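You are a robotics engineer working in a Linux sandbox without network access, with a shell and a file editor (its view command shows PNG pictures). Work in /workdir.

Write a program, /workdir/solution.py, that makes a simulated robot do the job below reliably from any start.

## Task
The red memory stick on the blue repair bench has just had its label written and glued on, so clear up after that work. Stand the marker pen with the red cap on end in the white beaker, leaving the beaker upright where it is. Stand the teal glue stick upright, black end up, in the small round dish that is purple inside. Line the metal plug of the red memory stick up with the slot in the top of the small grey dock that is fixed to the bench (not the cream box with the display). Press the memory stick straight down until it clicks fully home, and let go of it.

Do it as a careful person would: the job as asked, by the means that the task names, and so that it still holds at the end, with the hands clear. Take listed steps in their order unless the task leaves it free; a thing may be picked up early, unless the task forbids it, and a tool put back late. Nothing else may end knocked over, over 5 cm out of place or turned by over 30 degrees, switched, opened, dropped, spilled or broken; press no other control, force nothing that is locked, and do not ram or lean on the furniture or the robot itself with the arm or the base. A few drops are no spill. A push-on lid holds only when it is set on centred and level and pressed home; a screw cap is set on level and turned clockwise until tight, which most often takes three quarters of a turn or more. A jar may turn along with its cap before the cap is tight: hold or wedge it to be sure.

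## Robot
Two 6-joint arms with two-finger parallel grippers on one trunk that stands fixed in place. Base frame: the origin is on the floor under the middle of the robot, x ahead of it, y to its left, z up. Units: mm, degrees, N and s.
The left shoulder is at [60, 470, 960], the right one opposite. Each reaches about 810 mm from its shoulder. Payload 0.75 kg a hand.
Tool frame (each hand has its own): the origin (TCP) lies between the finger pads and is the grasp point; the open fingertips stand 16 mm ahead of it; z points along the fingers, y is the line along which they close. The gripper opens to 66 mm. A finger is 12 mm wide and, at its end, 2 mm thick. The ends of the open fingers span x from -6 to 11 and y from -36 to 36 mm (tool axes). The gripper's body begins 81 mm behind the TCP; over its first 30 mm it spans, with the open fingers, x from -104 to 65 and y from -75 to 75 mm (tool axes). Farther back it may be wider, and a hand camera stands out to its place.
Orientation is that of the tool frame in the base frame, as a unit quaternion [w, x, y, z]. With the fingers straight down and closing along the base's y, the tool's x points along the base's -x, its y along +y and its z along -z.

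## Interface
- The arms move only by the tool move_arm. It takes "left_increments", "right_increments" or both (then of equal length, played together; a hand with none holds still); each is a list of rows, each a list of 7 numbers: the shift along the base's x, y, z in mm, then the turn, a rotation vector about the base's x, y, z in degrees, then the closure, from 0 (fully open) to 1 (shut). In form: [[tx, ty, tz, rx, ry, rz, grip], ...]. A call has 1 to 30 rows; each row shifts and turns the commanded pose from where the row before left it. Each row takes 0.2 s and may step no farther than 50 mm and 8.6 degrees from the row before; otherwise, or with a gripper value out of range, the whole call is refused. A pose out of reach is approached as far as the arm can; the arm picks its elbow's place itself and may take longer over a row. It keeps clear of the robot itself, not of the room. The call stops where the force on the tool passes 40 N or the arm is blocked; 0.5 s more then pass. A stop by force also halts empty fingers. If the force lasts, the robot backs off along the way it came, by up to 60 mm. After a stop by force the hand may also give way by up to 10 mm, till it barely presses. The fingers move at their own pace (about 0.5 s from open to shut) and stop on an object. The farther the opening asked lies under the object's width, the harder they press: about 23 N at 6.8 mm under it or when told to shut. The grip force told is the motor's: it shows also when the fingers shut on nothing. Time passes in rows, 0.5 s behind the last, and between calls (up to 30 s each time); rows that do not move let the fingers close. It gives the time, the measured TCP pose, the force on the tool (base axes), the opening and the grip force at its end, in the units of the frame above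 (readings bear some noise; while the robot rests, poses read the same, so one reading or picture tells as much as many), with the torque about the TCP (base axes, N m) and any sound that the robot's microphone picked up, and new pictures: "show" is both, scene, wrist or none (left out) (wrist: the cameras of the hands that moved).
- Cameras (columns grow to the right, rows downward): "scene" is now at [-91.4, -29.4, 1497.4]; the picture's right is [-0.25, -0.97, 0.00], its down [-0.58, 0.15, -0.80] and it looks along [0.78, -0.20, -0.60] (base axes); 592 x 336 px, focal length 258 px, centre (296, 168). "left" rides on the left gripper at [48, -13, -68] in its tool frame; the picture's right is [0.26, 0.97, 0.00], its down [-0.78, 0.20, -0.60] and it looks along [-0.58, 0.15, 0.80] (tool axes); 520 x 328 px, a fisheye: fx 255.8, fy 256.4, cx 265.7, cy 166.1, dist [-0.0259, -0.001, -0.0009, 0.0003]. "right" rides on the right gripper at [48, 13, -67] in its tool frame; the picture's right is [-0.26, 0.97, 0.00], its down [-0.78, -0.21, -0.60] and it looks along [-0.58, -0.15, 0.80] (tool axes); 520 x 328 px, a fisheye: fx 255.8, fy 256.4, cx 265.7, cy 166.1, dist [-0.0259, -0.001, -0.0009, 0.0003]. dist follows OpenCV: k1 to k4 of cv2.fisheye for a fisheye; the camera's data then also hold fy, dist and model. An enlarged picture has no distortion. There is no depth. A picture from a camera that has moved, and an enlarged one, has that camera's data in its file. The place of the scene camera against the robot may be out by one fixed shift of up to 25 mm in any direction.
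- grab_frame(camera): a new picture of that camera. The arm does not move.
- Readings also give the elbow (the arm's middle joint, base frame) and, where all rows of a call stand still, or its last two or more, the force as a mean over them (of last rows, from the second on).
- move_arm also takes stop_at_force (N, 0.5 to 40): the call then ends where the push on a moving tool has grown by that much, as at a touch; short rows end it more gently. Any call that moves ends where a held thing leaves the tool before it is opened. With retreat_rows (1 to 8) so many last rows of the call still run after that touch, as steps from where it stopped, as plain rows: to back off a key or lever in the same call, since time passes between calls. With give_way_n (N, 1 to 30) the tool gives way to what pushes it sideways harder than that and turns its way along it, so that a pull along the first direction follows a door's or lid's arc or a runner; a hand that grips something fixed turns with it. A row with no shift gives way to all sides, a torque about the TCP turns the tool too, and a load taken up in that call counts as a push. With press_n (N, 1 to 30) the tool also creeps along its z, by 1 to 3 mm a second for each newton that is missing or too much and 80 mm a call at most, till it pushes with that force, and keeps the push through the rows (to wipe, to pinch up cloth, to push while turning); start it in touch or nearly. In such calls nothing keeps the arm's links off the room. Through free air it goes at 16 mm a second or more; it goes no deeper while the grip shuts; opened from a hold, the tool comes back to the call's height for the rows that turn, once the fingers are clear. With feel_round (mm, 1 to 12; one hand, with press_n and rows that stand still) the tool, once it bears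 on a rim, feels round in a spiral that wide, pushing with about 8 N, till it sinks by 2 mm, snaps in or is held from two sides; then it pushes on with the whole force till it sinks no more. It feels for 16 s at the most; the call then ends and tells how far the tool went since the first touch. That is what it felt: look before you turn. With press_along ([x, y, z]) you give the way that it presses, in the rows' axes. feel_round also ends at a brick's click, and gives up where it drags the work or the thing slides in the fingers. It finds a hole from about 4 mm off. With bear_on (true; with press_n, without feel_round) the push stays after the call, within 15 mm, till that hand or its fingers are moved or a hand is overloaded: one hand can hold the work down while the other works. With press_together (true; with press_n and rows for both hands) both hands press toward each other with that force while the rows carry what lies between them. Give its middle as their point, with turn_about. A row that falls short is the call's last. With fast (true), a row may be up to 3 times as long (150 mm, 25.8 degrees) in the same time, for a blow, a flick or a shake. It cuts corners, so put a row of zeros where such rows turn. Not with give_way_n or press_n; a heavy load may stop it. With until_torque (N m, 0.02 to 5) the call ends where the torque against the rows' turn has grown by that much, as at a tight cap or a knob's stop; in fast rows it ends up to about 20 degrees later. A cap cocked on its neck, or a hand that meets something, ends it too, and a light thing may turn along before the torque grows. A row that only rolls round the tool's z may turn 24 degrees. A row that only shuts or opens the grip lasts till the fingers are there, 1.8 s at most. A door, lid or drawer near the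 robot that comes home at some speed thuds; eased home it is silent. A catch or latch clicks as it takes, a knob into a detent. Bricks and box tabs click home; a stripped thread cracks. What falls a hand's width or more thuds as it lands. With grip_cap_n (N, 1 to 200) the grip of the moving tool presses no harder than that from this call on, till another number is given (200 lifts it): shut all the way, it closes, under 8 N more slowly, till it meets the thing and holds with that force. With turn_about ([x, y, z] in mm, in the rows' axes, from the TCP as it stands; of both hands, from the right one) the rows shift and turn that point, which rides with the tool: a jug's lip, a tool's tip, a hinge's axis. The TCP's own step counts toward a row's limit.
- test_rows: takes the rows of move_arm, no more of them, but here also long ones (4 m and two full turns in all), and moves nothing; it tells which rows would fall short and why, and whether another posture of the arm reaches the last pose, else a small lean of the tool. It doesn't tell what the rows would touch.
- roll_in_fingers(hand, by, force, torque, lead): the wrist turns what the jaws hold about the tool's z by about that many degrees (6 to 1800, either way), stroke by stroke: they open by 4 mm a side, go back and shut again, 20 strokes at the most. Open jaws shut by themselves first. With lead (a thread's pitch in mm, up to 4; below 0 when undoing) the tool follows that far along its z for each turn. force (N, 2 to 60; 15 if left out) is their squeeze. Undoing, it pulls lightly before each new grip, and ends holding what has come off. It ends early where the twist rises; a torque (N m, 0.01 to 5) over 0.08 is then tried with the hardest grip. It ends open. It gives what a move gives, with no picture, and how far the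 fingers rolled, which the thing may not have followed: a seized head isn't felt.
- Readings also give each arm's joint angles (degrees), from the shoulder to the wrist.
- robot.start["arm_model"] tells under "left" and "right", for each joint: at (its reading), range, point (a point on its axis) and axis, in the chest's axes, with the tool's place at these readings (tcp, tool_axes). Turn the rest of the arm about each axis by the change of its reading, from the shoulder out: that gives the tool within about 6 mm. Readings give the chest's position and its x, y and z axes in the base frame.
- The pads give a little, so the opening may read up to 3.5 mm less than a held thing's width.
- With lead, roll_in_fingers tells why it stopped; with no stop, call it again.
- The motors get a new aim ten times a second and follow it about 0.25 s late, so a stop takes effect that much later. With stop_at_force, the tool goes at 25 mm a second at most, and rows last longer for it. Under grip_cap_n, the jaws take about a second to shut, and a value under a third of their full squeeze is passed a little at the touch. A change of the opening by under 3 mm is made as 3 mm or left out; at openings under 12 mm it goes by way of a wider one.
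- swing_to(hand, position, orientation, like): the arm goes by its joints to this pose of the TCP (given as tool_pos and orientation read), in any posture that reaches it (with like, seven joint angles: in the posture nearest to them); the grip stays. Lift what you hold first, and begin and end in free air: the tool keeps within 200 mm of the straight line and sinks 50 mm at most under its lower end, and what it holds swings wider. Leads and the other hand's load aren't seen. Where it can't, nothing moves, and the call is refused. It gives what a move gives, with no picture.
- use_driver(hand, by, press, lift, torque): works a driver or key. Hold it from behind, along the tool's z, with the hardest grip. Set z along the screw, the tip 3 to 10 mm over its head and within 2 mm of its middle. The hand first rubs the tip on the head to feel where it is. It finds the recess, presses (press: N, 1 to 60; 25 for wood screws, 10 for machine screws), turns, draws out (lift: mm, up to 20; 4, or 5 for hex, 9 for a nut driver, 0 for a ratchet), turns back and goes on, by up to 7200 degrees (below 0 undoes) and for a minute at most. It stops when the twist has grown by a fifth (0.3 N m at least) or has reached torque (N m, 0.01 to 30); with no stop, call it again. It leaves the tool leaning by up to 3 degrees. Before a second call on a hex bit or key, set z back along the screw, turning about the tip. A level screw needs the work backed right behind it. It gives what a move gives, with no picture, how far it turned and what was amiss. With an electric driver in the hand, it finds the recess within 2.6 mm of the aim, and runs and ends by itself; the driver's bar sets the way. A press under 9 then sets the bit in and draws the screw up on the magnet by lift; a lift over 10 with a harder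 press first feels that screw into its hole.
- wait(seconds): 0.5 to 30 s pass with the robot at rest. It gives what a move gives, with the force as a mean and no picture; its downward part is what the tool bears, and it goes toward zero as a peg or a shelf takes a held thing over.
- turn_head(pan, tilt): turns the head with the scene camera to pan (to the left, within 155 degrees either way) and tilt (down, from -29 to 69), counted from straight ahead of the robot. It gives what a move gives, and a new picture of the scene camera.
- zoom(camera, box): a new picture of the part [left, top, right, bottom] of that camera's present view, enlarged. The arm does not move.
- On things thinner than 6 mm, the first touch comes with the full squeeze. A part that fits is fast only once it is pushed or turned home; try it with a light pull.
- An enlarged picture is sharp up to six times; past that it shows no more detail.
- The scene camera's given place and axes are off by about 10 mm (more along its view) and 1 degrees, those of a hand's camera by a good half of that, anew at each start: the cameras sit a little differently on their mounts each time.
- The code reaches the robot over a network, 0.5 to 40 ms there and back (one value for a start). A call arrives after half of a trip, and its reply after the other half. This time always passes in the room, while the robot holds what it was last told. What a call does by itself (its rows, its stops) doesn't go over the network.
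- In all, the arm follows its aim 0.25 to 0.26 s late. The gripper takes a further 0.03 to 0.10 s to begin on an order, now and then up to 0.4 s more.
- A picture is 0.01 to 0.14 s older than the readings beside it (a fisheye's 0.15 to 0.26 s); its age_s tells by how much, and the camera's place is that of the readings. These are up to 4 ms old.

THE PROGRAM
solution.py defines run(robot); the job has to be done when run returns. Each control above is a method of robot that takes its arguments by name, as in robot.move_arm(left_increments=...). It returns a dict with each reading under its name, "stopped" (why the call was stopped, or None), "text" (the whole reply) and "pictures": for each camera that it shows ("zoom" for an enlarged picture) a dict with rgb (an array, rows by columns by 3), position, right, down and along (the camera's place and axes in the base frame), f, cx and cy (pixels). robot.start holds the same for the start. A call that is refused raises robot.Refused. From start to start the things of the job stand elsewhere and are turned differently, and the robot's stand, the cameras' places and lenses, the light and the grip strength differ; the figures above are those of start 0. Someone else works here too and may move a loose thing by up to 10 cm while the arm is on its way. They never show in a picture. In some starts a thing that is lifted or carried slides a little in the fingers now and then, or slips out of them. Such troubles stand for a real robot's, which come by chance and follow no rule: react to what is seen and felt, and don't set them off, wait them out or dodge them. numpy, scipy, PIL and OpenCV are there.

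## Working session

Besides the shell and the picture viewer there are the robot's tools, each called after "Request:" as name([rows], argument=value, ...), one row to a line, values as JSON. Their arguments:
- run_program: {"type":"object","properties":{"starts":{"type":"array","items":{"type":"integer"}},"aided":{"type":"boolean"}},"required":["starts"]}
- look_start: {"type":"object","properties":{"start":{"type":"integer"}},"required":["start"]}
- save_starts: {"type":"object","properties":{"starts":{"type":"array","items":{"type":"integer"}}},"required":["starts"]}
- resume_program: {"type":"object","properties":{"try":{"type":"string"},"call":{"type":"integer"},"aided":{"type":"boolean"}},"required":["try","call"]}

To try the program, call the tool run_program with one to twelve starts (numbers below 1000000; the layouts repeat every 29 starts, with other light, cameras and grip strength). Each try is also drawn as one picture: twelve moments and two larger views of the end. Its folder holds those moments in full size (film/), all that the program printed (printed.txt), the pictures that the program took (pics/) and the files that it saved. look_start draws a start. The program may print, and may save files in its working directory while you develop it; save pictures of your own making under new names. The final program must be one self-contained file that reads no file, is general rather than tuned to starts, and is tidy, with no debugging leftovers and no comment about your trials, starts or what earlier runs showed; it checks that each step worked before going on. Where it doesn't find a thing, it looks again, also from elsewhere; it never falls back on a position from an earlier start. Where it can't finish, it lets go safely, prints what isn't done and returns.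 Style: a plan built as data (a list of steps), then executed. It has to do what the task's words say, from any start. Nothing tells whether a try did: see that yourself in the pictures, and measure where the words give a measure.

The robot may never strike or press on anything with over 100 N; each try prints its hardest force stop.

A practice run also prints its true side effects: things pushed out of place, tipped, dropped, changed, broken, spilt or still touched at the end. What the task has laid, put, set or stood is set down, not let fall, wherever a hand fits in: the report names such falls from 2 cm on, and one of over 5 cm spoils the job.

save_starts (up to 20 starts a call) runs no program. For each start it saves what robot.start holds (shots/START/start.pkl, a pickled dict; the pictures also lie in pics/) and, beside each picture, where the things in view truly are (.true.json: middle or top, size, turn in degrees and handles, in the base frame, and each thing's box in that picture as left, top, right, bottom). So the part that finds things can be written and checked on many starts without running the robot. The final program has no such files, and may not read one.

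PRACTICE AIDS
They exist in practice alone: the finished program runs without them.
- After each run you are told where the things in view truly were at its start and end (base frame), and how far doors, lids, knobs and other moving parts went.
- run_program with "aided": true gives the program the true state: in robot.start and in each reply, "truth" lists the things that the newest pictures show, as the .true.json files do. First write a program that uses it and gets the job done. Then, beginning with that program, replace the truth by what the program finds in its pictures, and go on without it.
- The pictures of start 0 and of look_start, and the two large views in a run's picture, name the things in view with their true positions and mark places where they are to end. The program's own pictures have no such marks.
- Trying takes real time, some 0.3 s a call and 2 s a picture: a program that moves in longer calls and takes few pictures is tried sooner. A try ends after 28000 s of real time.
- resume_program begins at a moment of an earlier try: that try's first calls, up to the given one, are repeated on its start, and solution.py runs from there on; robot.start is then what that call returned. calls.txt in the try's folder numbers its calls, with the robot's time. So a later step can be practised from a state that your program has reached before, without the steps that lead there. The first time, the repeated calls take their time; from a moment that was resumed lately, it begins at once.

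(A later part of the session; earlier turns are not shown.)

```bash
cd /workdir; ls; wc -l src/*.py dev/*; cat src/a_geom.py src/b_arm.py
```

```text
dev
mont.py
pics
runs
shots
solution.py
src
start0
    81 src/a_geom.py
   164 src/b_arm.py
    77 src/c_shape.py
   206 src/d_view.py
    93 src/e_things.py
   220 src/f_look.py
   143 src/g_plan.py
   124 src/h_moves.py
    63 src/i_plug.py
    25 src/x_check.py
    21 src/y_steps.py
    94 src/z_run.py
    38 dev/bias.py
    23 dev/box.py
    31 dev/col.py
   111 dev/dbg.py
    35 dev/e1.py
    28 dev/e10.py
     3 dev/e11.py
    24 dev/e2.py
    26 dev/e3.py
    22 dev/e4.py
    55 dev/e5.py
    37 dev/e6.py
    19 dev/e7.py
    23 dev/e8.py
    21 dev/e9.py
    51 dev/fing.py
    12 dev/lay.py
    60 dev/lib.py
     2 dev/mk.sh
   133 dev/old_b_arm.py
    55 dev/old_c_shape.py
   126 dev/old_d_view.py
    23 dev/plan.py
    16 dev/plt.py
    14 dev/prof.py
    54 dev/shape.py
    33 dev/shape2.py
    66 dev/shape3.py
    14 dev/stiff.py
     2 dev/sum.sh
    19 dev/t.py
    10 dev/vs.py
    13 dev/wide.py
  2510 total
import itertools
from collections import namedtuple
from functools import lru_cache

import cv2
import numpy as np
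from scipy.ndimage import gaussian_filter1d
from scipy.spatial import ConvexHull
from scipy.spatial.transform import Rotation

# ---------------------------------------------------------------- geometry

UP = np.array([0.0, 0.0, 1.0])


def unit(v):
    v = np.asarray(v, float)
    return v / (np.linalg.norm(v, axis=-1, keepdims=True) + 1e-12)


def rot(x=0.0, y=0.0, z=0.0):
    """Rotation matrix of a rotation vector in degrees."""
    return cv2.Rodrigues(np.radians([x, y, z]))[0]


def rotvec(R):
    return np.degrees(Rotation.from_matrix(R).as_rotvec())


def pose(p=(0, 0, 0), R=None):
    T = np.eye(4)
    T[:3, 3] = p
    if R is not None:
        T[:3, :3] = R
    return T


def inv(T):
    return pose(-T[:3, :3].T @ T[:3, 3], T[:3, :3].T)


def carry(T, points):
    return np.asarray(points, float) @ T[:3, :3].T + T[:3, 3]


def shifted(T, by):
    return pose(by) @ T


def raised(T, height):
    return shifted(T, UP * height)


def angle(a, b):
    return np.degrees(np.arccos(np.clip(unit(a) @ unit(b), -1, 1)))


def heading(v):
    return np.degrees(np.arctan2(v[1], v[0]))


def turn_onto(a, b):
    """The smallest rotation that takes direction a to direction b."""
    return rot(*(unit(np.cross(a, b)) * angle(a, b)))


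def gap(A, B):
    """Distance and angle between two poses."""
    return np.linalg.norm(A[:3, 3] - B[:3, 3]), np.linalg.norm(rotvec(A[:3, :3] @ B[:3, :3].T))


def between(A, B, s):
    turn = rotvec(B[:3, :3] @ A[:3, :3].T)
    return pose(A[:3, 3] + s * (B[:3, 3] - A[:3, 3]), rot(*(s * turn)) @ A[:3, :3])


def leaning(towards, tilt, spin=0.0):
    """Tool axes with the fingers leaning from straight down towards a heading."""
    return rot(z=towards) @ rot(y=180.0 - tilt) @ rot(z=spin)


# -------------------------------------------------------------------- arms

SIDE = {"left": 1, "right": -1}
UPPER_ARM, FOREARM, HAND_LENGTH, ARM_OFFSET = 305.9, 300.0, 200.0, 11.2
JOINT_LOW = np.array([-120.0, -95.0, 24.0, -165.0, 9.0, -168.0])
JOINT_HIGH = np.array([120.0, 66.0, 165.0, 165.0, 121.0, 168.0])
PLAY = np.array([0.2, 1.8, 0.6, 0.1, 0.35, 0.1])   # dead band of each joint's friction
STIFFNESS = np.array([4.0, 4.0, 5.0, 1.5, 1.5, 1.5])   # N m for each degree that a joint is short
FULL_OPENING = 66.0


class Trouble(Exception):
    """A step did not work out; it may be tried again."""


def shoulder(hand):
    return np.array([60.0, 470.0 * SIDE[hand], 960.0])


def elbow(hand, q):
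    link = rot(z=-SIDE[hand] * q[0]) @ rot(y=q[1] + ARM_OFFSET)
    return shoulder(hand) + UPPER_ARM * link[:, 2]


def forward(hand, q):
    s = SIDE[hand]
    fore = rot(z=-s * q[0]) @ rot(y=q[1] + q[2])
    R = fore @ rot(z=-s * q[3]) @ rot(y=q[4]) @ rot(z=-s * q[5])
    return pose(elbow(hand, q) + FOREARM * fore[:, 2] + HAND_LENGTH * R[:, 2], R)


def wrist_height(hand, q):
    return carry(forward(hand, q), [0, 0, -HAND_LENGTH])[2]


def inverse(hand, T):
    """Joint angles for a tool pose, elbow up; the arm is straight where it is too far."""
    s = SIDE[hand]
    w = T[:3, 3] - HAND_LENGTH * T[:3, 2] - shoulder(hand)
    cosine = (w @ w - UPPER_ARM ** 2 - FOREARM ** 2) / (2 * UPPER_ARM * FOREARM)
    bend = np.arccos(np.clip(cosine, -1, 1))
    lift = np.degrees(np.arctan2(np.hypot(w[0], w[1]), w[2])
                      - np.arctan2(FOREARM * np.sin(bend), UPPER_ARM + FOREARM * np.cos(bend)))
    bend = np.degrees(bend)
    M = (rot(z=heading(w)) @ rot(y=lift + bend)).T @ T[:3, :3]
    return np.array([-s * heading(w), lift - ARM_OFFSET, bend + ARM_OFFSET, -s * heading(M[:, 2]),
                     angle(M[:, 2], UP), -s * heading((-M[2, 0], M[2, 1]))])


def strain(hand, q, force):
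    """How far the joint commands must lead for the tool to push with a force."""
    levers = np.array([forward(hand, q + 0.01 * e)[:3, 3] - forward(hand, q)[:3, 3] for e in np.eye(6)])
    return levers @ force / np.radians(0.01) / 1000 / STIFFNESS


def joint_room(q):
    """Degrees left to the nearest end of a joint's useful range."""
    return min((q - JOINT_LOW).min(), (JOINT_HIGH - q).min())


class Arm:
    """One arm. Its pose is the motors' reading, corrected by what the hand camera has seen."""

    def __init__(self, robot, name):
        self.robot, self.name = robot, name
        self.shift, self.twist = np.zeros(3), np.eye(3)
        self.mount = None                 # correction of the camera's place on the hand
        self.held, self.hold = None, None   # the thing in the fingers and its pose in the tool frame
        self.sounds = []
        self.read(robot.start)
        self.camera = inv(self.measured) @ camera_pose(robot.start["pictures"][name])
        self.parked = np.r_[min(self.q[0], 20.0), self.q[1:]] + [0, -4, 12, 0, -8, 0]   # aside and drawn in
        self.grip = 1.0 - self.opening / FULL_OPENING
        self.anchor()

    def anchor(self):
        self.command = self.q.copy()
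        self.lag = -PLAY / 2

    def read(self, reply):
        w, x, y, z = reply[self.name + "_orientation"]
        self.reply = reply
        self.measured = pose(reply[self.name + "_tool_pos"], Rotation.from_quat([x, y, z, w]).as_matrix())
        self.q = inverse(self.name, self.measured)
        self.opening = reply[self.name + "_opening"]
        self.sounds += [line for line in reply.get("text", "").splitlines() if line.startswith("heard")]

    @property
    def pose(self):
        return self.corrected(self.measured)

    @property
    def berth(self):
        """How far the hand keeps off things on its way: farther until its camera has been used."""
        return FAR - 1 if self.mount is None else 22.0

    def holding(self):
        return self.held is not None and 3 < self.opening < self.held.across(self.hold) + 8

    def corrected(self, T):
        return pose(T[:3, 3] + self.shift, self.twist @ T[:3, :3])

    def posture(self, T):
        return inverse(self.name, pose(T[:3, 3] - self.shift, self.twist.T @ T[:3, :3]))

    def truly_at(self, T):
        self.shift, self.twist = T[:3, 3] - self.measured[:3, 3], T[:3, :3] @ self.measured[:3, :3].T

    def send(self, commands, **options):
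        """Plays joint commands, one to a row, cut up where a row would be too long."""
        rows, last = [], forward(self.name, self.command)
        for q in commands:
            T = forward(self.name, q)
            step = np.r_[T[:3, 3] - last[:3, 3], rotvec(T[:3, :3] @ last[:3, :3].T)]
            n = 1 + int(max(np.linalg.norm(step[:3]) / 48, np.linalg.norm(step[3:]) / 8.4))
            rows += [[*map(float, step / n), float(np.clip(self.grip, 0, 1))]] * n
            last = T
        self.command = np.array(commands[-1])
        for i in range(0, len(rows), 30):
            self.read(self.robot.move_arm(**{self.name + "_increments": rows[i:i + 30]}, **options))
            if self.reply["stopped"]:
                self.anchor()
                raise Trouble(f"the {self.name} arm was stopped: {self.reply['stopped']}")

    def follow(self, path, free=True):
        """Moves through joint postures. In free air it learns how far the joints lag."""
        start, at, command, commands = self.q, self.q, self.command, []
        for q in path:
            ahead, back = q - self.lag, q - self.lag - PLAY
            command = np.where(q - at > 0.02, ahead, np.where(q - at < -0.02, back, np.clip(command, back, ahead)))
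            commands.append(command)
            at = q
        self.send(commands + commands[-1:] * 2)
        if free:
            lag, moved = self.q - self.command, np.abs(self.q - start) > 0.06
            self.lag = np.where(moved & (command == ahead), lag,
                                np.where(moved & (command == back), lag - PLAY, np.clip(self.lag, lag - PLAY, lag)))

    def line(self, T, step=12.0, free=True):
        """Moves the tool straight to a pose."""
        distance, turn = gap(self.pose, T)
        n = 1 + int(max(distance / step, turn / 4))
        self.follow([self.posture(between(self.pose, T, i / n)) for i in range(1, n + 1)], free)

    def settle(self, T, within=1.0, tries=4):
        for _ in range(tries):
            self.line(T)
            if gap(self.pose, T)[0] < within:
                break

    def set_opening(self, opening):
        self.grip = 1.0 - opening / FULL_OPENING
        self.send([self.command] * 3)


def by_joints(*postures):
    """The postures along a way that leads evenly through the ones given."""
    path = []
    for a, b in zip(postures, postures[1:]):
        n = 1 + int(np.abs((b - a) / [3, 3, 4, 6, 5, 6]).max())
        path += [a + (b - a) * i / n for i in range(1, n + 1)]
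    return path
```

```bash
cd /workdir; cat src/c_shape.py src/d_view.py src/e_things.py
```

```text
# ------------------------------------------------------------------ shapes


def block(x, y, z, chamfer=0.0):
    """Corners of a box given by its ranges, with its edges chamfered."""
    corners = np.array(list(itertools.product(x, y, z)), float)
    if not chamfer:
        return corners
    inward = -np.sign(corners - corners.mean(0)) * chamfer
    return np.vstack([corners + inward * (1 - np.eye(3)[k]) for k in range(3)])


def turned(*profile, sides=32):
    """Corners of a body of revolution about z, from (radius, height) pairs."""
    a = np.arange(sides) * 2 * np.pi / sides
    return np.vstack([np.c_[r * np.cos(a), r * np.sin(a), np.full(sides, z)] for r, z in profile])


Edges = namedtuple("Edges", "point direction outward rim part ends share")


class Part:
    """A convex piece of a thing, of one colour."""

    def __init__(self, colour, corners, creases=True):
        self.colour, self.corners = colour, corners
        hull = ConvexHull(corners)
        self.planes = np.unique(hull.equations.round(5), axis=0)
        normals, ends, faces = hull.equations[:, :3], [], []
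        for f, (triangle, neighbours) in enumerate(zip(hull.simplices, hull.neighbors)):
            for k, g in enumerate(neighbours):
                if g > f and normals[f] @ normals[g] < 0.9999:
                    ends.append(np.delete(triangle, k))
                    faces.append(normals[[f, g]])
        self.ends, self.faces = np.array(ends), np.array(faces)
        self.sharp = creases & ((self.faces[:, 0] * self.faces[:, 1]).sum(1) < 0.85)

    def moved(self, T):
        return Part(self.colour, carry(T, self.corners))

    def depth(self, points):
        """Distance of points from the part, never too large; negative inside."""
        return (points @ self.planes[:, :3].T + self.planes[:, 3]).max(-1)

    def hides(self, points, eye, margin=-0.15):
        start = points @ self.planes[:, :3].T + self.planes[:, 3] - margin
        rate = (eye - points) @ self.planes[:, :3].T + 1e-9
        crossing = -start / rate
        return np.where(rate < 0, crossing, 0).max(1).clip(0) < np.where(rate > 0, crossing, 1).min(1)

    def edges(self, eye, spacing, number):
        """Evenly spaced points on the rim and the creases as seen from the eye."""
        a, b = self.corners[self.ends[:, 0]], self.corners[self.ends[:, 1]]
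        front = np.einsum("efk,ek->ef", self.faces, eye - a) > 0
        rim = front[:, 0] != front[:, 1]
        across = np.cross(b - a, unit(eye - a))
        length = np.linalg.norm(across, axis=1) * (rim | self.sharp & front[:, 0]) + 1e-9
        stations = np.arange(spacing / 2, length.sum(), spacing)
        k = np.searchsorted(length.cumsum(), stations)
        share = ((length.cumsum()[k] - stations) / length[k])[:, None]
        outward = unit(across) * np.sign((across * (a - self.corners.mean(0))).sum(1))[:, None]
        return Edges(a[k] + share * (b - a)[k], unit(b - a)[k], outward[k], rim[k],
                     np.full(len(k), number), self.ends[k], share)


def surface(parts, spacing):
    """Points spread over the surfaces of parts."""
    points = []
    for part in parts:
        for a, b, c in part.corners[ConvexHull(part.corners).simplices]:
            n = 1 + int(np.linalg.norm([a - b, b - c, c - a], axis=1).max() / spacing)
            points += [a + (b - a) * i / n + (c - a) * j / n for i in range(n + 1) for j in range(n + 1 - i)]
    corners = np.vstack([part.corners for part in parts])
    _, first = np.unique(np.round(np.array(points) / spacing), axis=0, return_index=True)
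    return np.vstack([corners, np.array(points)[first]])


# ------------------------------------------------------------------ seeing

# Ranges of log(red / green), log(blue / green) and log(green), each taken against the bench top.
ANY = (-9, 9)
COLOURS = {
    "bench": [((-0.14, 0.12), (-0.07, 0.07), (-0.6, 0.5))],
    "red": [((0.85, 9), ANY, ANY)],
    "teal": [((-9, -0.25), (-0.1, 0.3), (-1.8, 0.4))],
    "purple": [((0.15, 0.85), (0.17, 9), (-1.7, 9))],
    "white": [((0.15, 0.48), (-0.15, 0.06), (-0.3, 9))],
    "cream": [((0.18, 0.55), (-0.42, -0.125), (-1.0, 9))],
    "grey": [((0.13, 0.45), (-0.15, 0.08), (-1.4, 0.3)), ((-0.14, 0.45), (-0.17, 0.12), (-2.0, -0.75))],
    "metal": [((0.1, 0.6), (-0.25, 0.1), ANY)],
    "black": [(ANY, ANY, (-9, -0.85))],
}
COLOUR_BLUR = np.array([0.1, 0.05, 0.25], np.float32)


class View:
    """A picture with the place and the lens of its camera."""

    def __init__(self, picture, camera=None):
        self.camera = camera_pose(picture) if camera is None else camera
        self.rgb = np.asarray(picture["rgb"], np.float32)
        self.size = np.array(self.rgb.shape[1::-1])
        self.focal = np.array([picture["f"], picture.get("fy", picture["f"])])
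        self.centre = np.array([picture["cx"], picture["cy"]]) - 0.5
        self.dist = picture["dist"] if picture.get("model") == "fisheye" else None
        blurred = cv2.GaussianBlur(self.rgb, (0, 0), 0.8)
        self.smooth = np.sqrt(blurred + 10)
        hues = np.log(blurred + 4) @ np.array([[1, 0, 0], [-1, -1, 1], [0, 1, 0]], np.float32)
        bluish = ((hues > [-0.55, -0.05, 3.9]) & (hues < [-0.15, 0.2, 9])).all(-1)
        self.hues = hues - (np.median(hues[bluish], 0) if bluish.mean() > 0.02 else np.float32([-0.3, 0.06, 4.7]))
        self.masks = {}

    @property
    def eye(self):
        return self.camera[:3, 3]

    def mask(self, colour):
        """How well each pixel has this colour, from 0 to 1."""
        if colour not in self.masks:
            within = [np.minimum(self.hues - low, high - self.hues) / COLOUR_BLUR
                      for low, high in np.float32(COLOURS[colour]).swapaxes(1, 2)]
            self.masks[colour] = np.clip(np.array(within) + 0.5, 0, 1).prod(-1).max(0)
        return self.masks[colour]

    def bent(self, theta):
        return theta * np.polyval([*self.dist[::-1], 1], theta ** 2)

    def project(self, points):
        c = (np.asarray(points) - self.eye) @ self.camera[:3, :3]
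        if self.dist is None:
            return self.centre + self.focal * c[..., :2] / np.maximum(c[..., 2:], 1e-3)
        r = np.hypot(c[..., :1], c[..., 1:2]) + 1e-9
        return self.centre + self.focal * c[..., :2] / r * self.bent(np.arctan2(r, c[..., 2:]))

    def inside(self, pixels, margin=0):
        return ((pixels >= margin) & (pixels <= self.size - 1 - margin)).all(-1)

    def pixel_size(self, point):
        return np.linalg.norm(point - self.eye) / self.focal[0]


def camera_pose(picture):
    axes = np.c_[picture["right"], picture["down"], picture["along"]]
    return pose(picture["position"], Rotation.from_matrix(axes).as_matrix())


def sample(image, pixels):
    """The picture's values at an array of pixel positions with two or more axes."""
    at = np.clip(pixels, -1, 9999).astype(np.float32).reshape(len(pixels), -1, 2)
    values = cv2.remap(image, at, None, cv2.INTER_LINEAR, borderMode=cv2.BORDER_REPLICATE)
    return values.reshape(pixels.shape[:-1] + image.shape[2:])


def outline(parts, T, view, spacing, blockers=()):
    """The edges of a thing that nothing hides from a view, in the thing's frame."""
    eye, found = carry(inv(T), view.eye), []
    for number, part in enumerate(parts):
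        edges = part.edges(eye, spacing, number)
        keep = np.ones(len(edges.point), bool)
        for other in parts:
            if other is not part:
                keep &= ~other.hides(edges.point, eye)
        found.append([column[keep] for column in edges])
    edges = Edges(*map(np.concatenate, zip(*found)))
    keep = np.ones(len(edges.point), bool)
    for other, place in blockers:
        keep &= ~other.hides(carry(inv(place) @ T, edges.point), carry(inv(place), view.eye), 0.5)
    return Edges(*[column[keep] for column in edges]), len(keep)


def contrast(parts, T, view, width, shifts=np.zeros((1, 3)), blockers=()):
    """How well the thing's colours end at its outline, from 0 to 1, for each shift of its pose.

    Whatever is hidden or outside the picture is left out, as long as a third of the outline remains.
    """
    edges, whole = outline(parts, T, view, max(1.5 * width, 3.0), blockers)
    total, count = np.zeros(len(shifts)), np.zeros(len(shifts))
    for number, part in enumerate(parts):
        own = edges.rim & (edges.part == number)
        if part.colour and own.any():
            point, outward = edges.point[own], edges.outward[own]
            inward = min(width, 0.4 * np.ptp(part.corners, axis=0).min()) if part.colour != "purple" else width
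            inner, outer = (view.project(carry(T, point + by * outward) + shifts[:, None]) for by in (-inward, width))
            seen = view.inside(inner) & view.inside(outer)
            mask = view.mask(part.colour)
            total += (seen * sample(mask, inner) * (1 - 0.8 * sample(mask, outer))).sum(1)
            count += seen.sum(1)
    visible = count / max(count.max(), 1) * len(edges.point) / max(whole, 1)
    return total / np.maximum(count, 1) * np.minimum(1, 3 * visible)


def match(parts, T, view, edges, reach, by_colour):
    """For each edge point, the nearest strong step across the edge: normal, offset, weight."""
    pixels = view.project(carry(T, edges.point))
    normals = unit(view.project(carry(T, edges.point + 0.1 * edges.direction)) - pixels)[:, ::-1] * [1, -1]
    normals *= np.sign(((view.project(carry(T, edges.point + 0.1 * edges.outward)) - pixels) * normals).sum(1))[:, None]
    along = np.arange(-reach - 1, reach + 2)[:, None, None] * normals[:, None, None]
    aside = np.array([-1.5, 0, 1.5])[:, None] * (normals[:, None, None, ::-1] * [1, -1])
    at = pixels[:, None, None] + along + aside
    if by_colour:
        strength = np.zeros((len(at), 2 * reach + 1))
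        for number, part in enumerate(parts):
            own = edges.rim & (edges.part == number)
            if part.colour and own.any():
                profile = gaussian_filter1d(sample(view.mask(part.colour), at[own]).mean(2), 1 + reach / 12)
                strength[own] = (profile[:, :-2] - profile[:, 2:]).clip(0) * (3 + reach / 4)
    else:
        profile = sample(view.smooth, at).mean(2)
        strength = np.linalg.norm(profile[:, 2:] - profile[:, :-2], axis=-1)
    before, here, after = strength[:, :-2], strength[:, 1:-1], strength[:, 2:]
    offsets = np.arange(1 - reach, reach)
    merit = ((here >= before) & (here > after)) * np.tanh(here / 1.2) * np.exp(-(offsets / (0.7 * reach)) ** 2)
    best = np.arange(len(at)), merit.argmax(1)
    fine = 0.5 * (before - after)[best] / np.minimum((before - 2 * here + after)[best], -1e-6)
    weight = np.tanh(np.maximum(here[best] - 0.12, 0) / 0.5) * (merit[best] > 0) * view.inside(pixels, 3)
    return normals, offsets[best[1]] + fine.clip(-0.5, 0.5), weight


def varied(T, change):
    """A pose shifted by change[:3] and turned about its origin by change[3:]."""
    return pose(T[:3, 3] + change[:3], rot(*change[3:]) @ T[:3, :3])


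def straying(T, expected):
    return np.r_[T[:3, 3] - expected[:3, 3], rotvec(T[:3, :3] @ expected[:3, :3].T)]


def fit(parts, T, view, spread, slack, blockers=(), colours=True):
    """Refines a thing's pose, first on the borders of its colours and then on all of its edges.

    spread holds the six deviations (mm, degrees) by which the pose may stray from the given one;
    slack is how far in mm the edges may lie from where they are first sought.
    """
    expected, spread = T, np.array(spread, float)
    for by_colour, shrink in [(colours, s) for s in (1, 1, 0.7, 0.5, 0.35)] + [(False, s) for s in (0.3, 0.2, 0, 0, 0)]:
        pixel = view.pixel_size(T[:3, 3])
        edges, _ = outline(parts, T, view, 4 * pixel, blockers)
        if len(edges.point) < 8:
            break
        reach = int(np.clip(shrink * slack / pixel, 3, 48))
        normals, offset, weight = match(parts, T, view, edges, reach, by_colour)
        pixels = view.project(carry(T, edges.point))
        slopes = np.stack([((view.project(carry(varied(T, 0.01 * e), edges.point)) - pixels) * normals).sum(1)
                           for e in np.eye(6)], 1) / 0.01
        stray, change, left = straying(T, expected), np.zeros(6), 0.5 * offset
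        for _ in range(3):
            trust = np.sqrt(weight / (1 + (left / (0.2 * reach)) ** 2)) / (0.5 * reach)
            change = np.linalg.lstsq(np.vstack([slopes * trust[:, None], np.diag(1 / spread)]),
                                     np.r_[offset * trust, -stray / spread], rcond=None)[0]
            left = offset - slopes @ change
        T = varied(T, change)
    return T


def likeness(parts, T, view, blockers=()):
    """How well a thing in this pose agrees with the picture, in colours and edges, from 0 to 1."""
    pixel = view.pixel_size(T[:3, 3])
    edges, _ = outline(parts, T, view, 4 * pixel, blockers)
    if len(edges.point) < 8:
        return 0.0
    _, offset, weight = match(parts, T, view, edges, 4, False)
    seen = view.inside(view.project(carry(T, edges.point)), 3) & edges.rim
    sharp = (weight * np.exp(-(offset / 2) ** 2))[seen].sum() / max(seen.sum(), edges.rim.sum() / 3, 1)
    return float(np.sqrt(sharp * contrast(parts, T, view, max(1.5, 2.5 * pixel), blockers=blockers)[0]))


def search(parts, poses, view, radius, width, blockers=(), keep=4):
    """The best few of the poses given, each shifted over the bench by up to radius."""
    steps = np.arange(-radius, radius + 0.1, 0.7 * width)
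    shifts = np.array([(x, y, 0) for x in steps for y in steps if np.hypot(x, y) <= radius + width])
    found = []
    for T in poses:
        near = shifts[view.inside(view.project(T[:3, 3] + shifts), -20)]
        if len(near):
            scores = contrast(parts, T, view, width, near, blockers)
            found.append((scores.max(), shifted(T, near[scores.argmax()])))
    best = []
    for score, T in sorted(found, key=lambda item: -item[0]):
        if score > 0.15 and len(best) < keep and all(np.max(np.divide(gap(T, B), [4 * width, 25])) > 1 for B in best):
            best.append(T)
    return best


# ------------------------------------------------------------------ things

BENCH_TOP = 900.0
FINGER_TIP = 16.0
FAR = 45.0   # distances beyond this count as clear
LYING = np.array([[0.0, 0.0, 1.0], [1.0, 0.0, 0.0], [0.0, 1.0, 0.0]])   # z along the bench, y up


class Thing:
    """A thing on the bench: its visible parts about its middle, how it can rest, and where it is."""

    def __init__(self, name, parts, rests, bulk=None, fixed=False, most_roll=28):
        self.name, self.parts, self.rests, self.fixed = name, parts, rests, fixed
        self.most_roll = most_roll   # how far a hand that picks it up may be rolled about its axis
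        self.bulk = [Part(None, corners) for corners in bulk] if bulk else parts   # what the hand must avoid
        self.corners = np.vstack([part.corners for part in parts])
        self.length = np.ptp(self.corners[:, 2])
        self.radius = max(np.linalg.norm(part.corners, axis=1).max() for part in self.bulk)
        self.grain = np.clip(self.radius / 9, 3.0, 10.0)
        self.points = surface(parts, 12)
        self.pose = None
        self.inside = None   # the thing that it has been put into

    def across(self, hold):
        """Its width between fingers that hold it so."""
        return np.ptp(self.corners[:, :2] @ unit(hold[1, :2]))

    def resting(self, place, R):
        """The pose in which it rests on the bench at this place when turned so."""
        return pose([place[0], place[1], BENCH_TOP - (self.corners @ R[2]).min()], R)

    def levelled(self, T):
        """The resting pose that is nearest to a pose."""
        R, yaws = max(self.rests, key=lambda rest: abs(rest[0][2] @ T[2, :3]))
        return self.resting(T[:3, 3], rot(z=heading(T[:3, :3] @ R[0]) * (len(yaws) > 1)) @ R)

    def distance(self, points):
        """How near the nearest of the points comes to it, up to FAR."""
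        near = points[np.linalg.norm(points - self.pose[:3, 3], axis=1) < self.radius + FAR]
        near = carry(inv(self.pose), near)
        return min(part.depth(near).min(initial=FAR) for part in self.bulk)


def make_things():
    upright, level, lying = (np.eye(3), [0]), (np.eye(3), range(0, 180, 10)), (LYING, range(0, 360, 10))
    on_edge = (LYING @ rot(z=90), range(0, 360, 10))
    case = block((-90, 90), (-60, 60), (-20, 20), 7)
    body, slot = block((-30, 30), (-20, 20), (-15, 10), 3), block((-9.4, 9.4), (-5.85, 5.85), (10, 15))
    stave = np.array([(r + thick, r * side, z) for r, z in ((33, -60), (40.5, 60))
                      for thick in (0, 3.5) for side in (-0.29, 0.29)])
    return {
        "box": Thing("cream box", [Part("cream", case)], [level], fixed=True,
                     bulk=[case, block((-80, 80), (-50, 50), (20, 36)), block((-112, 112), (-50, 50), (-20, -14))]),
        "beaker": Thing("beaker", [Part("white", turned((36.2, -60), (44, 60)))], [upright],
                        bulk=[stave @ rot(z=a) for a in range(0, 360, 30)]),
        "glue": Thing("glue stick", [Part("teal", turned((12.85, -43.8), (12.85, 37.4))),
                                     Part(None, turned((11.8, -49), (11.8, -43.8))),
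                                     Part("black", turned((13.15, 37.4), (13.15, 49)))], [upright, lying]),
        "dish": Thing("dish", [Part("purple", turned((31.9, 5.8), (31.9, 6.05))),
                               Part(None, turned((35, -6), (35, 6)))], [upright]),
        "dock": Thing("dock", [Part("grey", body), Part("black", slot)], [level], fixed=True,
                      bulk=[body, slot, block((-50, 50), (-13, 13), (-15, -9))]),
        "pen": Thing("marker pen", [Part("red", turned((9.15, 20.8), (9.15, 63.3), (7, 67.5))),
                                    Part("white", turned((8.7, -59.7), (8.7, 18.6))),
                                    Part("red", turned((8.7, -67.5), (8.7, -59.7)))], [lying]),
        "stick": Thing("memory stick", [Part("red", block((-9, 9), (-4.5, 4.5), (-11.5, 20.5), 2)),
                                        Part("metal", block((-6, 6), (-2.25, 2.25), (-20.5, -11.5)))],
                       [lying, on_edge], most_roll=14),
    }


@lru_cache(maxsize=None)
def finger_parts(opening):
    """The front and the rear pieces of both fingers, in the tool frame."""
    tip = [(x, y, FINGER_TIP) for x in (-4.9, 4.9) for y in (0, 1.7)]
    middle = [(-18.5, 3.8, -22), (16.4, 3.8, -22), (-14.5, 18.8, -22), (12.5, 18.8, -22)]
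    root = [(x, y, -75) for x in (-32, 30) for y in (9, 30)]
    return [[Part("black", (np.array(piece) + [0, opening / 2, 0]) * [1, side, 1], creases=False) for side in (-1, 1)]
            for piece in (tip + middle, middle + root)]


HAND_BODY = [Part(None, corners) for corners in (
    block((-28, 28), (-75, 75), (-105, -78)), block((-104, 0), (-27, 27), (-135, -81)),
    block((40, 66), (-28, 28), (-105, -65)), turned((45, -105), (45, -230), sides=8))]


@lru_cache(maxsize=None)
def hand_points(opening):
    """Points on the fronts of the fingers, and on the rest of the hand."""
    front, rear = finger_parts(opening)
    return surface(front, 6), surface(rear + HAND_BODY, 12)
```

```bash
cd /workdir; cat src/f_look.py
```

```text
# ----------------------------------------------------------------- looking

SURE = 0.6                                # likeness from which a thing counts as seen
ON_BENCH = (20, 20, 0.5, 0.5, 0.5, 10)    # how far a fit may stray, in mm and degrees
NEAR_BENCH = (20, 20, 6, 1, 1, 10)
FREE = (25, 25, 25, 4, 4, 4)
WORK_AREA = np.array([[120.0, -500.0], [950.0, 600.0]])
GRID = 4.0


def bench_grid(height):
    """Points over the work area; rows run along y and columns along x."""
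    grid = np.mgrid[tuple(slice(low, high, GRID) for low, high in WORK_AREA.T)].T
    return np.insert(grid, 2, height, axis=-1)


def locate(parts, guesses, view, radius, grain, spread, blockers=(), keep=4):
    """The pose near the guesses that is most like the picture, and its likeness."""
    found = [fit(parts, guesses[0], view, spread, 0.6 * grain, blockers, colours=False)]
    for T in search(parts, guesses, view, radius, grain, blockers, keep):
        for slack in (2.5 * grain, grain):
            T = fit(parts, T, view, spread, slack, blockers)
        found.append(T)
    return max(((T, likeness(parts, T, view, blockers)) for T in found),
               key=lambda item: item[1] - 0.02 * min(np.linalg.norm(straying(item[0], guesses[0]) / spread), 4))


class Workshop:
    """The robot and what it knows about the things on the bench."""

    def __init__(self, robot):
        self.robot = robot
        self.arms = {name: Arm(robot, name) for name in SIDE}
        self.things = make_things()
        self.lenses = {name: View(picture) for name, picture in robot.start["pictures"].items()}
        self.head_given = self.lenses["scene"].camera
        self.head_fix = np.eye(4)
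        self.head_start = robot.start["head pan, tilt"]
        self.overview = None   # the last view of the whole work area

    def standing(self, *but):
        """The things whose places are known and that no hand holds."""
        held = [arm.held for arm in self.arms.values()]
        return [thing for thing in self.things.values() if thing.pose is not None and thing not in [*held, *but]]

    def placed(self, camera, given):
        """Where a camera truly is, from the place that its picture gives."""
        if camera == "scene":
            return self.head_fix @ given
        arm = self.arms[camera]
        mount = np.eye(4) if arm.mount is None else arm.mount
        return arm.pose @ mount @ pose(arm.camera[:3, 3], arm.measured[:3, :3].T @ given[:3, :3])

    def picture(self, camera, points=None, margin=25.0):
        """A new view from a camera: the whole of it, or the part round some points."""
        lens, arm = self.lenses[camera], self.arms.get(camera)
        if points is None:
            reply = self.robot.grab_frame(camera=camera)
        else:
            lens.camera = self.placed(camera, arm.measured @ arm.camera if arm else self.head_given)
            pixels, border = lens.project(points), margin / lens.pixel_size(points.mean(0))
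            low, high = np.clip([pixels.min(0) - border, pixels.max(0) + border], 0, lens.size)
            half = np.minimum(np.maximum((high - low) / 2, [50, 30]), lens.size / 2)
            middle = np.clip((low + high) / 2, half, lens.size - half)
            reply = self.robot.zoom(camera=camera, box=[int(v) for v in np.r_[middle - half, middle + half]])
        picture, = reply["pictures"].values()
        return View(picture, self.placed(camera, camera_pose(picture)))

    def blockers(self, camera, *but):
        """The parts that may hide something from a camera, each with its pose."""
        found = [(part, thing.pose) for thing in self.standing(*but) for part in thing.parts]
        for name, arm in self.arms.items():
            front, rear = finger_parts(round(arm.opening))
            if camera in (name, "scene"):
                found += [(part, arm.pose) for part in front + rear + HAND_BODY * (camera == "scene")]
                if arm.held and arm.held not in but:
                    found += [(part, arm.pose @ arm.hold) for part in arm.held.parts]
        return found

    def vacant(self, thing, T):
        """Whether no other thing is known to fill the place of this pose."""
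        points = carry(T, 0.8 * thing.corners)
        return all(other.distance(points) > -3 for other in self.standing(thing)
                   if "dish" not in (thing.name, other.name))

    def candidates(self, thing, camera, view):
        """Resting poses of a thing that a view makes likely, sought at the patches of its colour."""
        key = thing.parts[0]
        pixel = view.pixel_size(np.r_[WORK_AREA.mean(0), BENCH_TOP])
        grain, size = max(thing.grain, 1.3 * pixel), np.median(np.ptp(key.corners, axis=0)) / pixel
        patch, around, bench = (cv2.GaussianBlur(view.mask(colour), (0, 0), share * size)
                                for colour, share in ((key.colour, 0.25), (key.colour, 0.9), ("bench", 0.9)))
        merit = (patch - around) * np.minimum(bench, 0.3)
        poses = []
        for R, yaws in thing.rests:
            ways = [thing.resting((0, 0), rot(z=yaw) @ R) for yaw in yaws]
            places = bench_grid(carry(ways[0], key.corners.mean(0))[2])
            pixels = view.project(places)
            score = sample(merit, pixels) * view.inside(pixels)
            for _ in range(8):
                place = places[np.unravel_index(score.argmax(), score.shape)]
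                if score.max() > 0.01:
                    poses += [shifted(T, place - carry(T, key.corners.mean(0))) for T in ways]
                score[np.linalg.norm(places - place, axis=-1) < max(25, 0.5 * size * pixel)] = 0
        blockers = self.blockers(camera, thing)
        found = [fit(thing.parts, T, view, ON_BENCH, 2 * grain, blockers)
                 for T in search(thing.parts, poses, view, 3.5 * grain, grain, keep=12)]
        found = [T for T in found if self.vacant(thing, T)]
        return sorted(found, key=lambda T: -likeness(thing.parts, T, view, blockers))[:3]

    def confirm(self, thing, camera, guess, radius=12.0, spread=ON_BENCH):
        """Looks closely where a thing is thought to be. Returns its pose, or None."""
        view = self.picture(camera, carry(guess, thing.corners), radius + 12)
        guesses = [varied(guess, np.array([0, 0, 0, 0, 0, yaw])) for yaw in (0, -12, 12, 180)]
        T, like = locate(thing.parts, guesses, view, radius, thing.grain, spread, self.blockers(camera, thing))
        return T if like > SURE else None

    def level_head(self, guess):
        """Corrects the scene camera's height and tilt so that the fixed box stands on the bench."""
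        box = self.things["box"]
        T = self.confirm(box, "scene", guess, 30.0, FREE)
        if T is not None:
            box.pose = box.levelled(T) if box.pose is None else min(
                (box.pose, box.pose @ pose(R=rot(z=180))), key=lambda B: gap(B, T)[1])
            self.head_fix = box.pose @ inv(T) @ self.head_fix
        return T is not None

    def turn_head(self, pan, tilt):
        reply = self.robot.turn_head(pan=float(pan), tilt=float(tilt))
        self.head_given = camera_pose(reply["pictures"]["scene"])
        if self.things["box"].pose is not None:
            self.level_head(self.things["box"].pose)

    def survey(self, things, camera="scene"):
        """Finds things with one camera. Returns those that it does not see."""
        box, views, unseen = self.things["box"], {}, []
        if box.pose is None and not (camera == "scene" and any(
                self.level_head(T) for T in self.candidates(box, camera, self.picture(camera)))):
            return things

        def guesses(thing):
            if thing.pose is not None:
                yield thing.pose
            for margin in (260.0, None):
                if margin not in views:
                    views[margin] = self.picture(camera, margin and carry(box.pose, box.corners), margin)
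                yield from self.candidates(thing, camera, views[margin])

        for thing in things:
            found = (self.confirm(thing, camera, guess) for guess in guesses(thing))
            T = next((T for T in found if T is not None and self.vacant(thing, T)), None)
            if T is None:
                unseen.append(thing)
            else:
                thing.pose = thing.levelled(T)
        return unseen

    def calibrate(self, arm, view):
        """Finds how the hand camera sits on its mount, from the outline of the fingers."""
        front, rear = finger_parts(round(arm.opening))
        camera, view.camera = view.camera, inv(arm.pose) @ view.camera
        found = []
        for T in search(front, [pose((0, 0, z)) for z in range(-24, 25, 3)], view, 20, 2.0, keep=3):
            for _ in range(2):
                T = fit(front, T, view, (6, 6, 6, 0.5, 0.5, 0.5), 4, [(part, T) for part in rear])
            found.append((likeness(front, T, view, [(part, T) for part in rear]), T))
        like, T = max(found, key=lambda item: item[0], default=(0, None))
        if like < 0.8:
            raise Trouble(f"the {arm.name} camera does not show its fingers clearly")
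        arm.mount = inv(T)
        view.camera = arm.pose @ arm.mount @ view.camera

    def take_bearings(self, arm, radius=25.0):
        """Corrects an arm's pose by what its camera sees of the known things. Returns the view."""
        view = self.picture(arm.name)
        if arm.mount is None:
            self.calibrate(arm, view)
            radius = 49.0
        things = [thing for thing in self.standing() if not thing.inside]
        origin = pose(np.mean([thing.pose[:3, 3] for thing in things], axis=0))
        parts = [part.moved(inv(origin) @ thing.pose) for thing in things for part in thing.parts]
        guesses = [varied(origin, np.array([0, 0, z, 0, 0, yaw])) for z in (0, -12, 12) for yaw in (0, -4, 4)]
        T, like = locate(parts, guesses, view, radius, 7.0, FREE, self.blockers(arm.name, *self.standing()), keep=2)
        if like > 0.45:
            arm.truly_at(origin @ inv(T) @ arm.pose)
            view.camera = origin @ inv(T) @ view.camera
        return view

    def sight(self, arm, thing):
        """Finds a resting thing exactly, with the camera of a hand that is near it."""
        T = self.confirm(thing, arm.name, thing.pose, 16.0, NEAR_BENCH)
        if T is None:
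            raise Trouble(f"the {thing.name} is not where it was")
        thing.pose = thing.levelled(T)
        arm.shift[2] += thing.pose[2, 3] - T[2, 3]

    def watch(self, arm, thing):
        """Finds a loose thing once more, with a hand's camera or else with the scene camera."""
        try:
            self.sight(arm, thing)
        except Trouble:
            if self.survey([thing]):
                raise

    def inspect_hold(self, arm, view=None):
        """Finds how the held thing sits in the fingers. Returns the likeness of that."""
        thing = arm.held
        view = view or self.picture(arm.name, carry(arm.pose @ arm.hold, thing.corners), 12)
        view.camera = inv(arm.pose) @ view.camera
        pads = pose((0, 0, FINGER_TIP - 5))
        guesses = [pose((0, 0, z)) @ pads @ pose(R=rot(y=swing)) @ inv(pads) @ arm.hold
                   for z in (0, -4, 4) for swing in (0, -8, 8, -18, 18, -30, 30)]
        blockers = [(part, inv(arm.pose) @ place) for part, place in self.blockers(arm.name, thing)
                    if part.colour != "white"]
        T, like = locate(thing.parts, guesses, view, 10.0, 3.0, (5, 0.7, 5, 1.5, 6, 1.5), blockers)
        if like > SURE:
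            arm.hold = T
        return like
```

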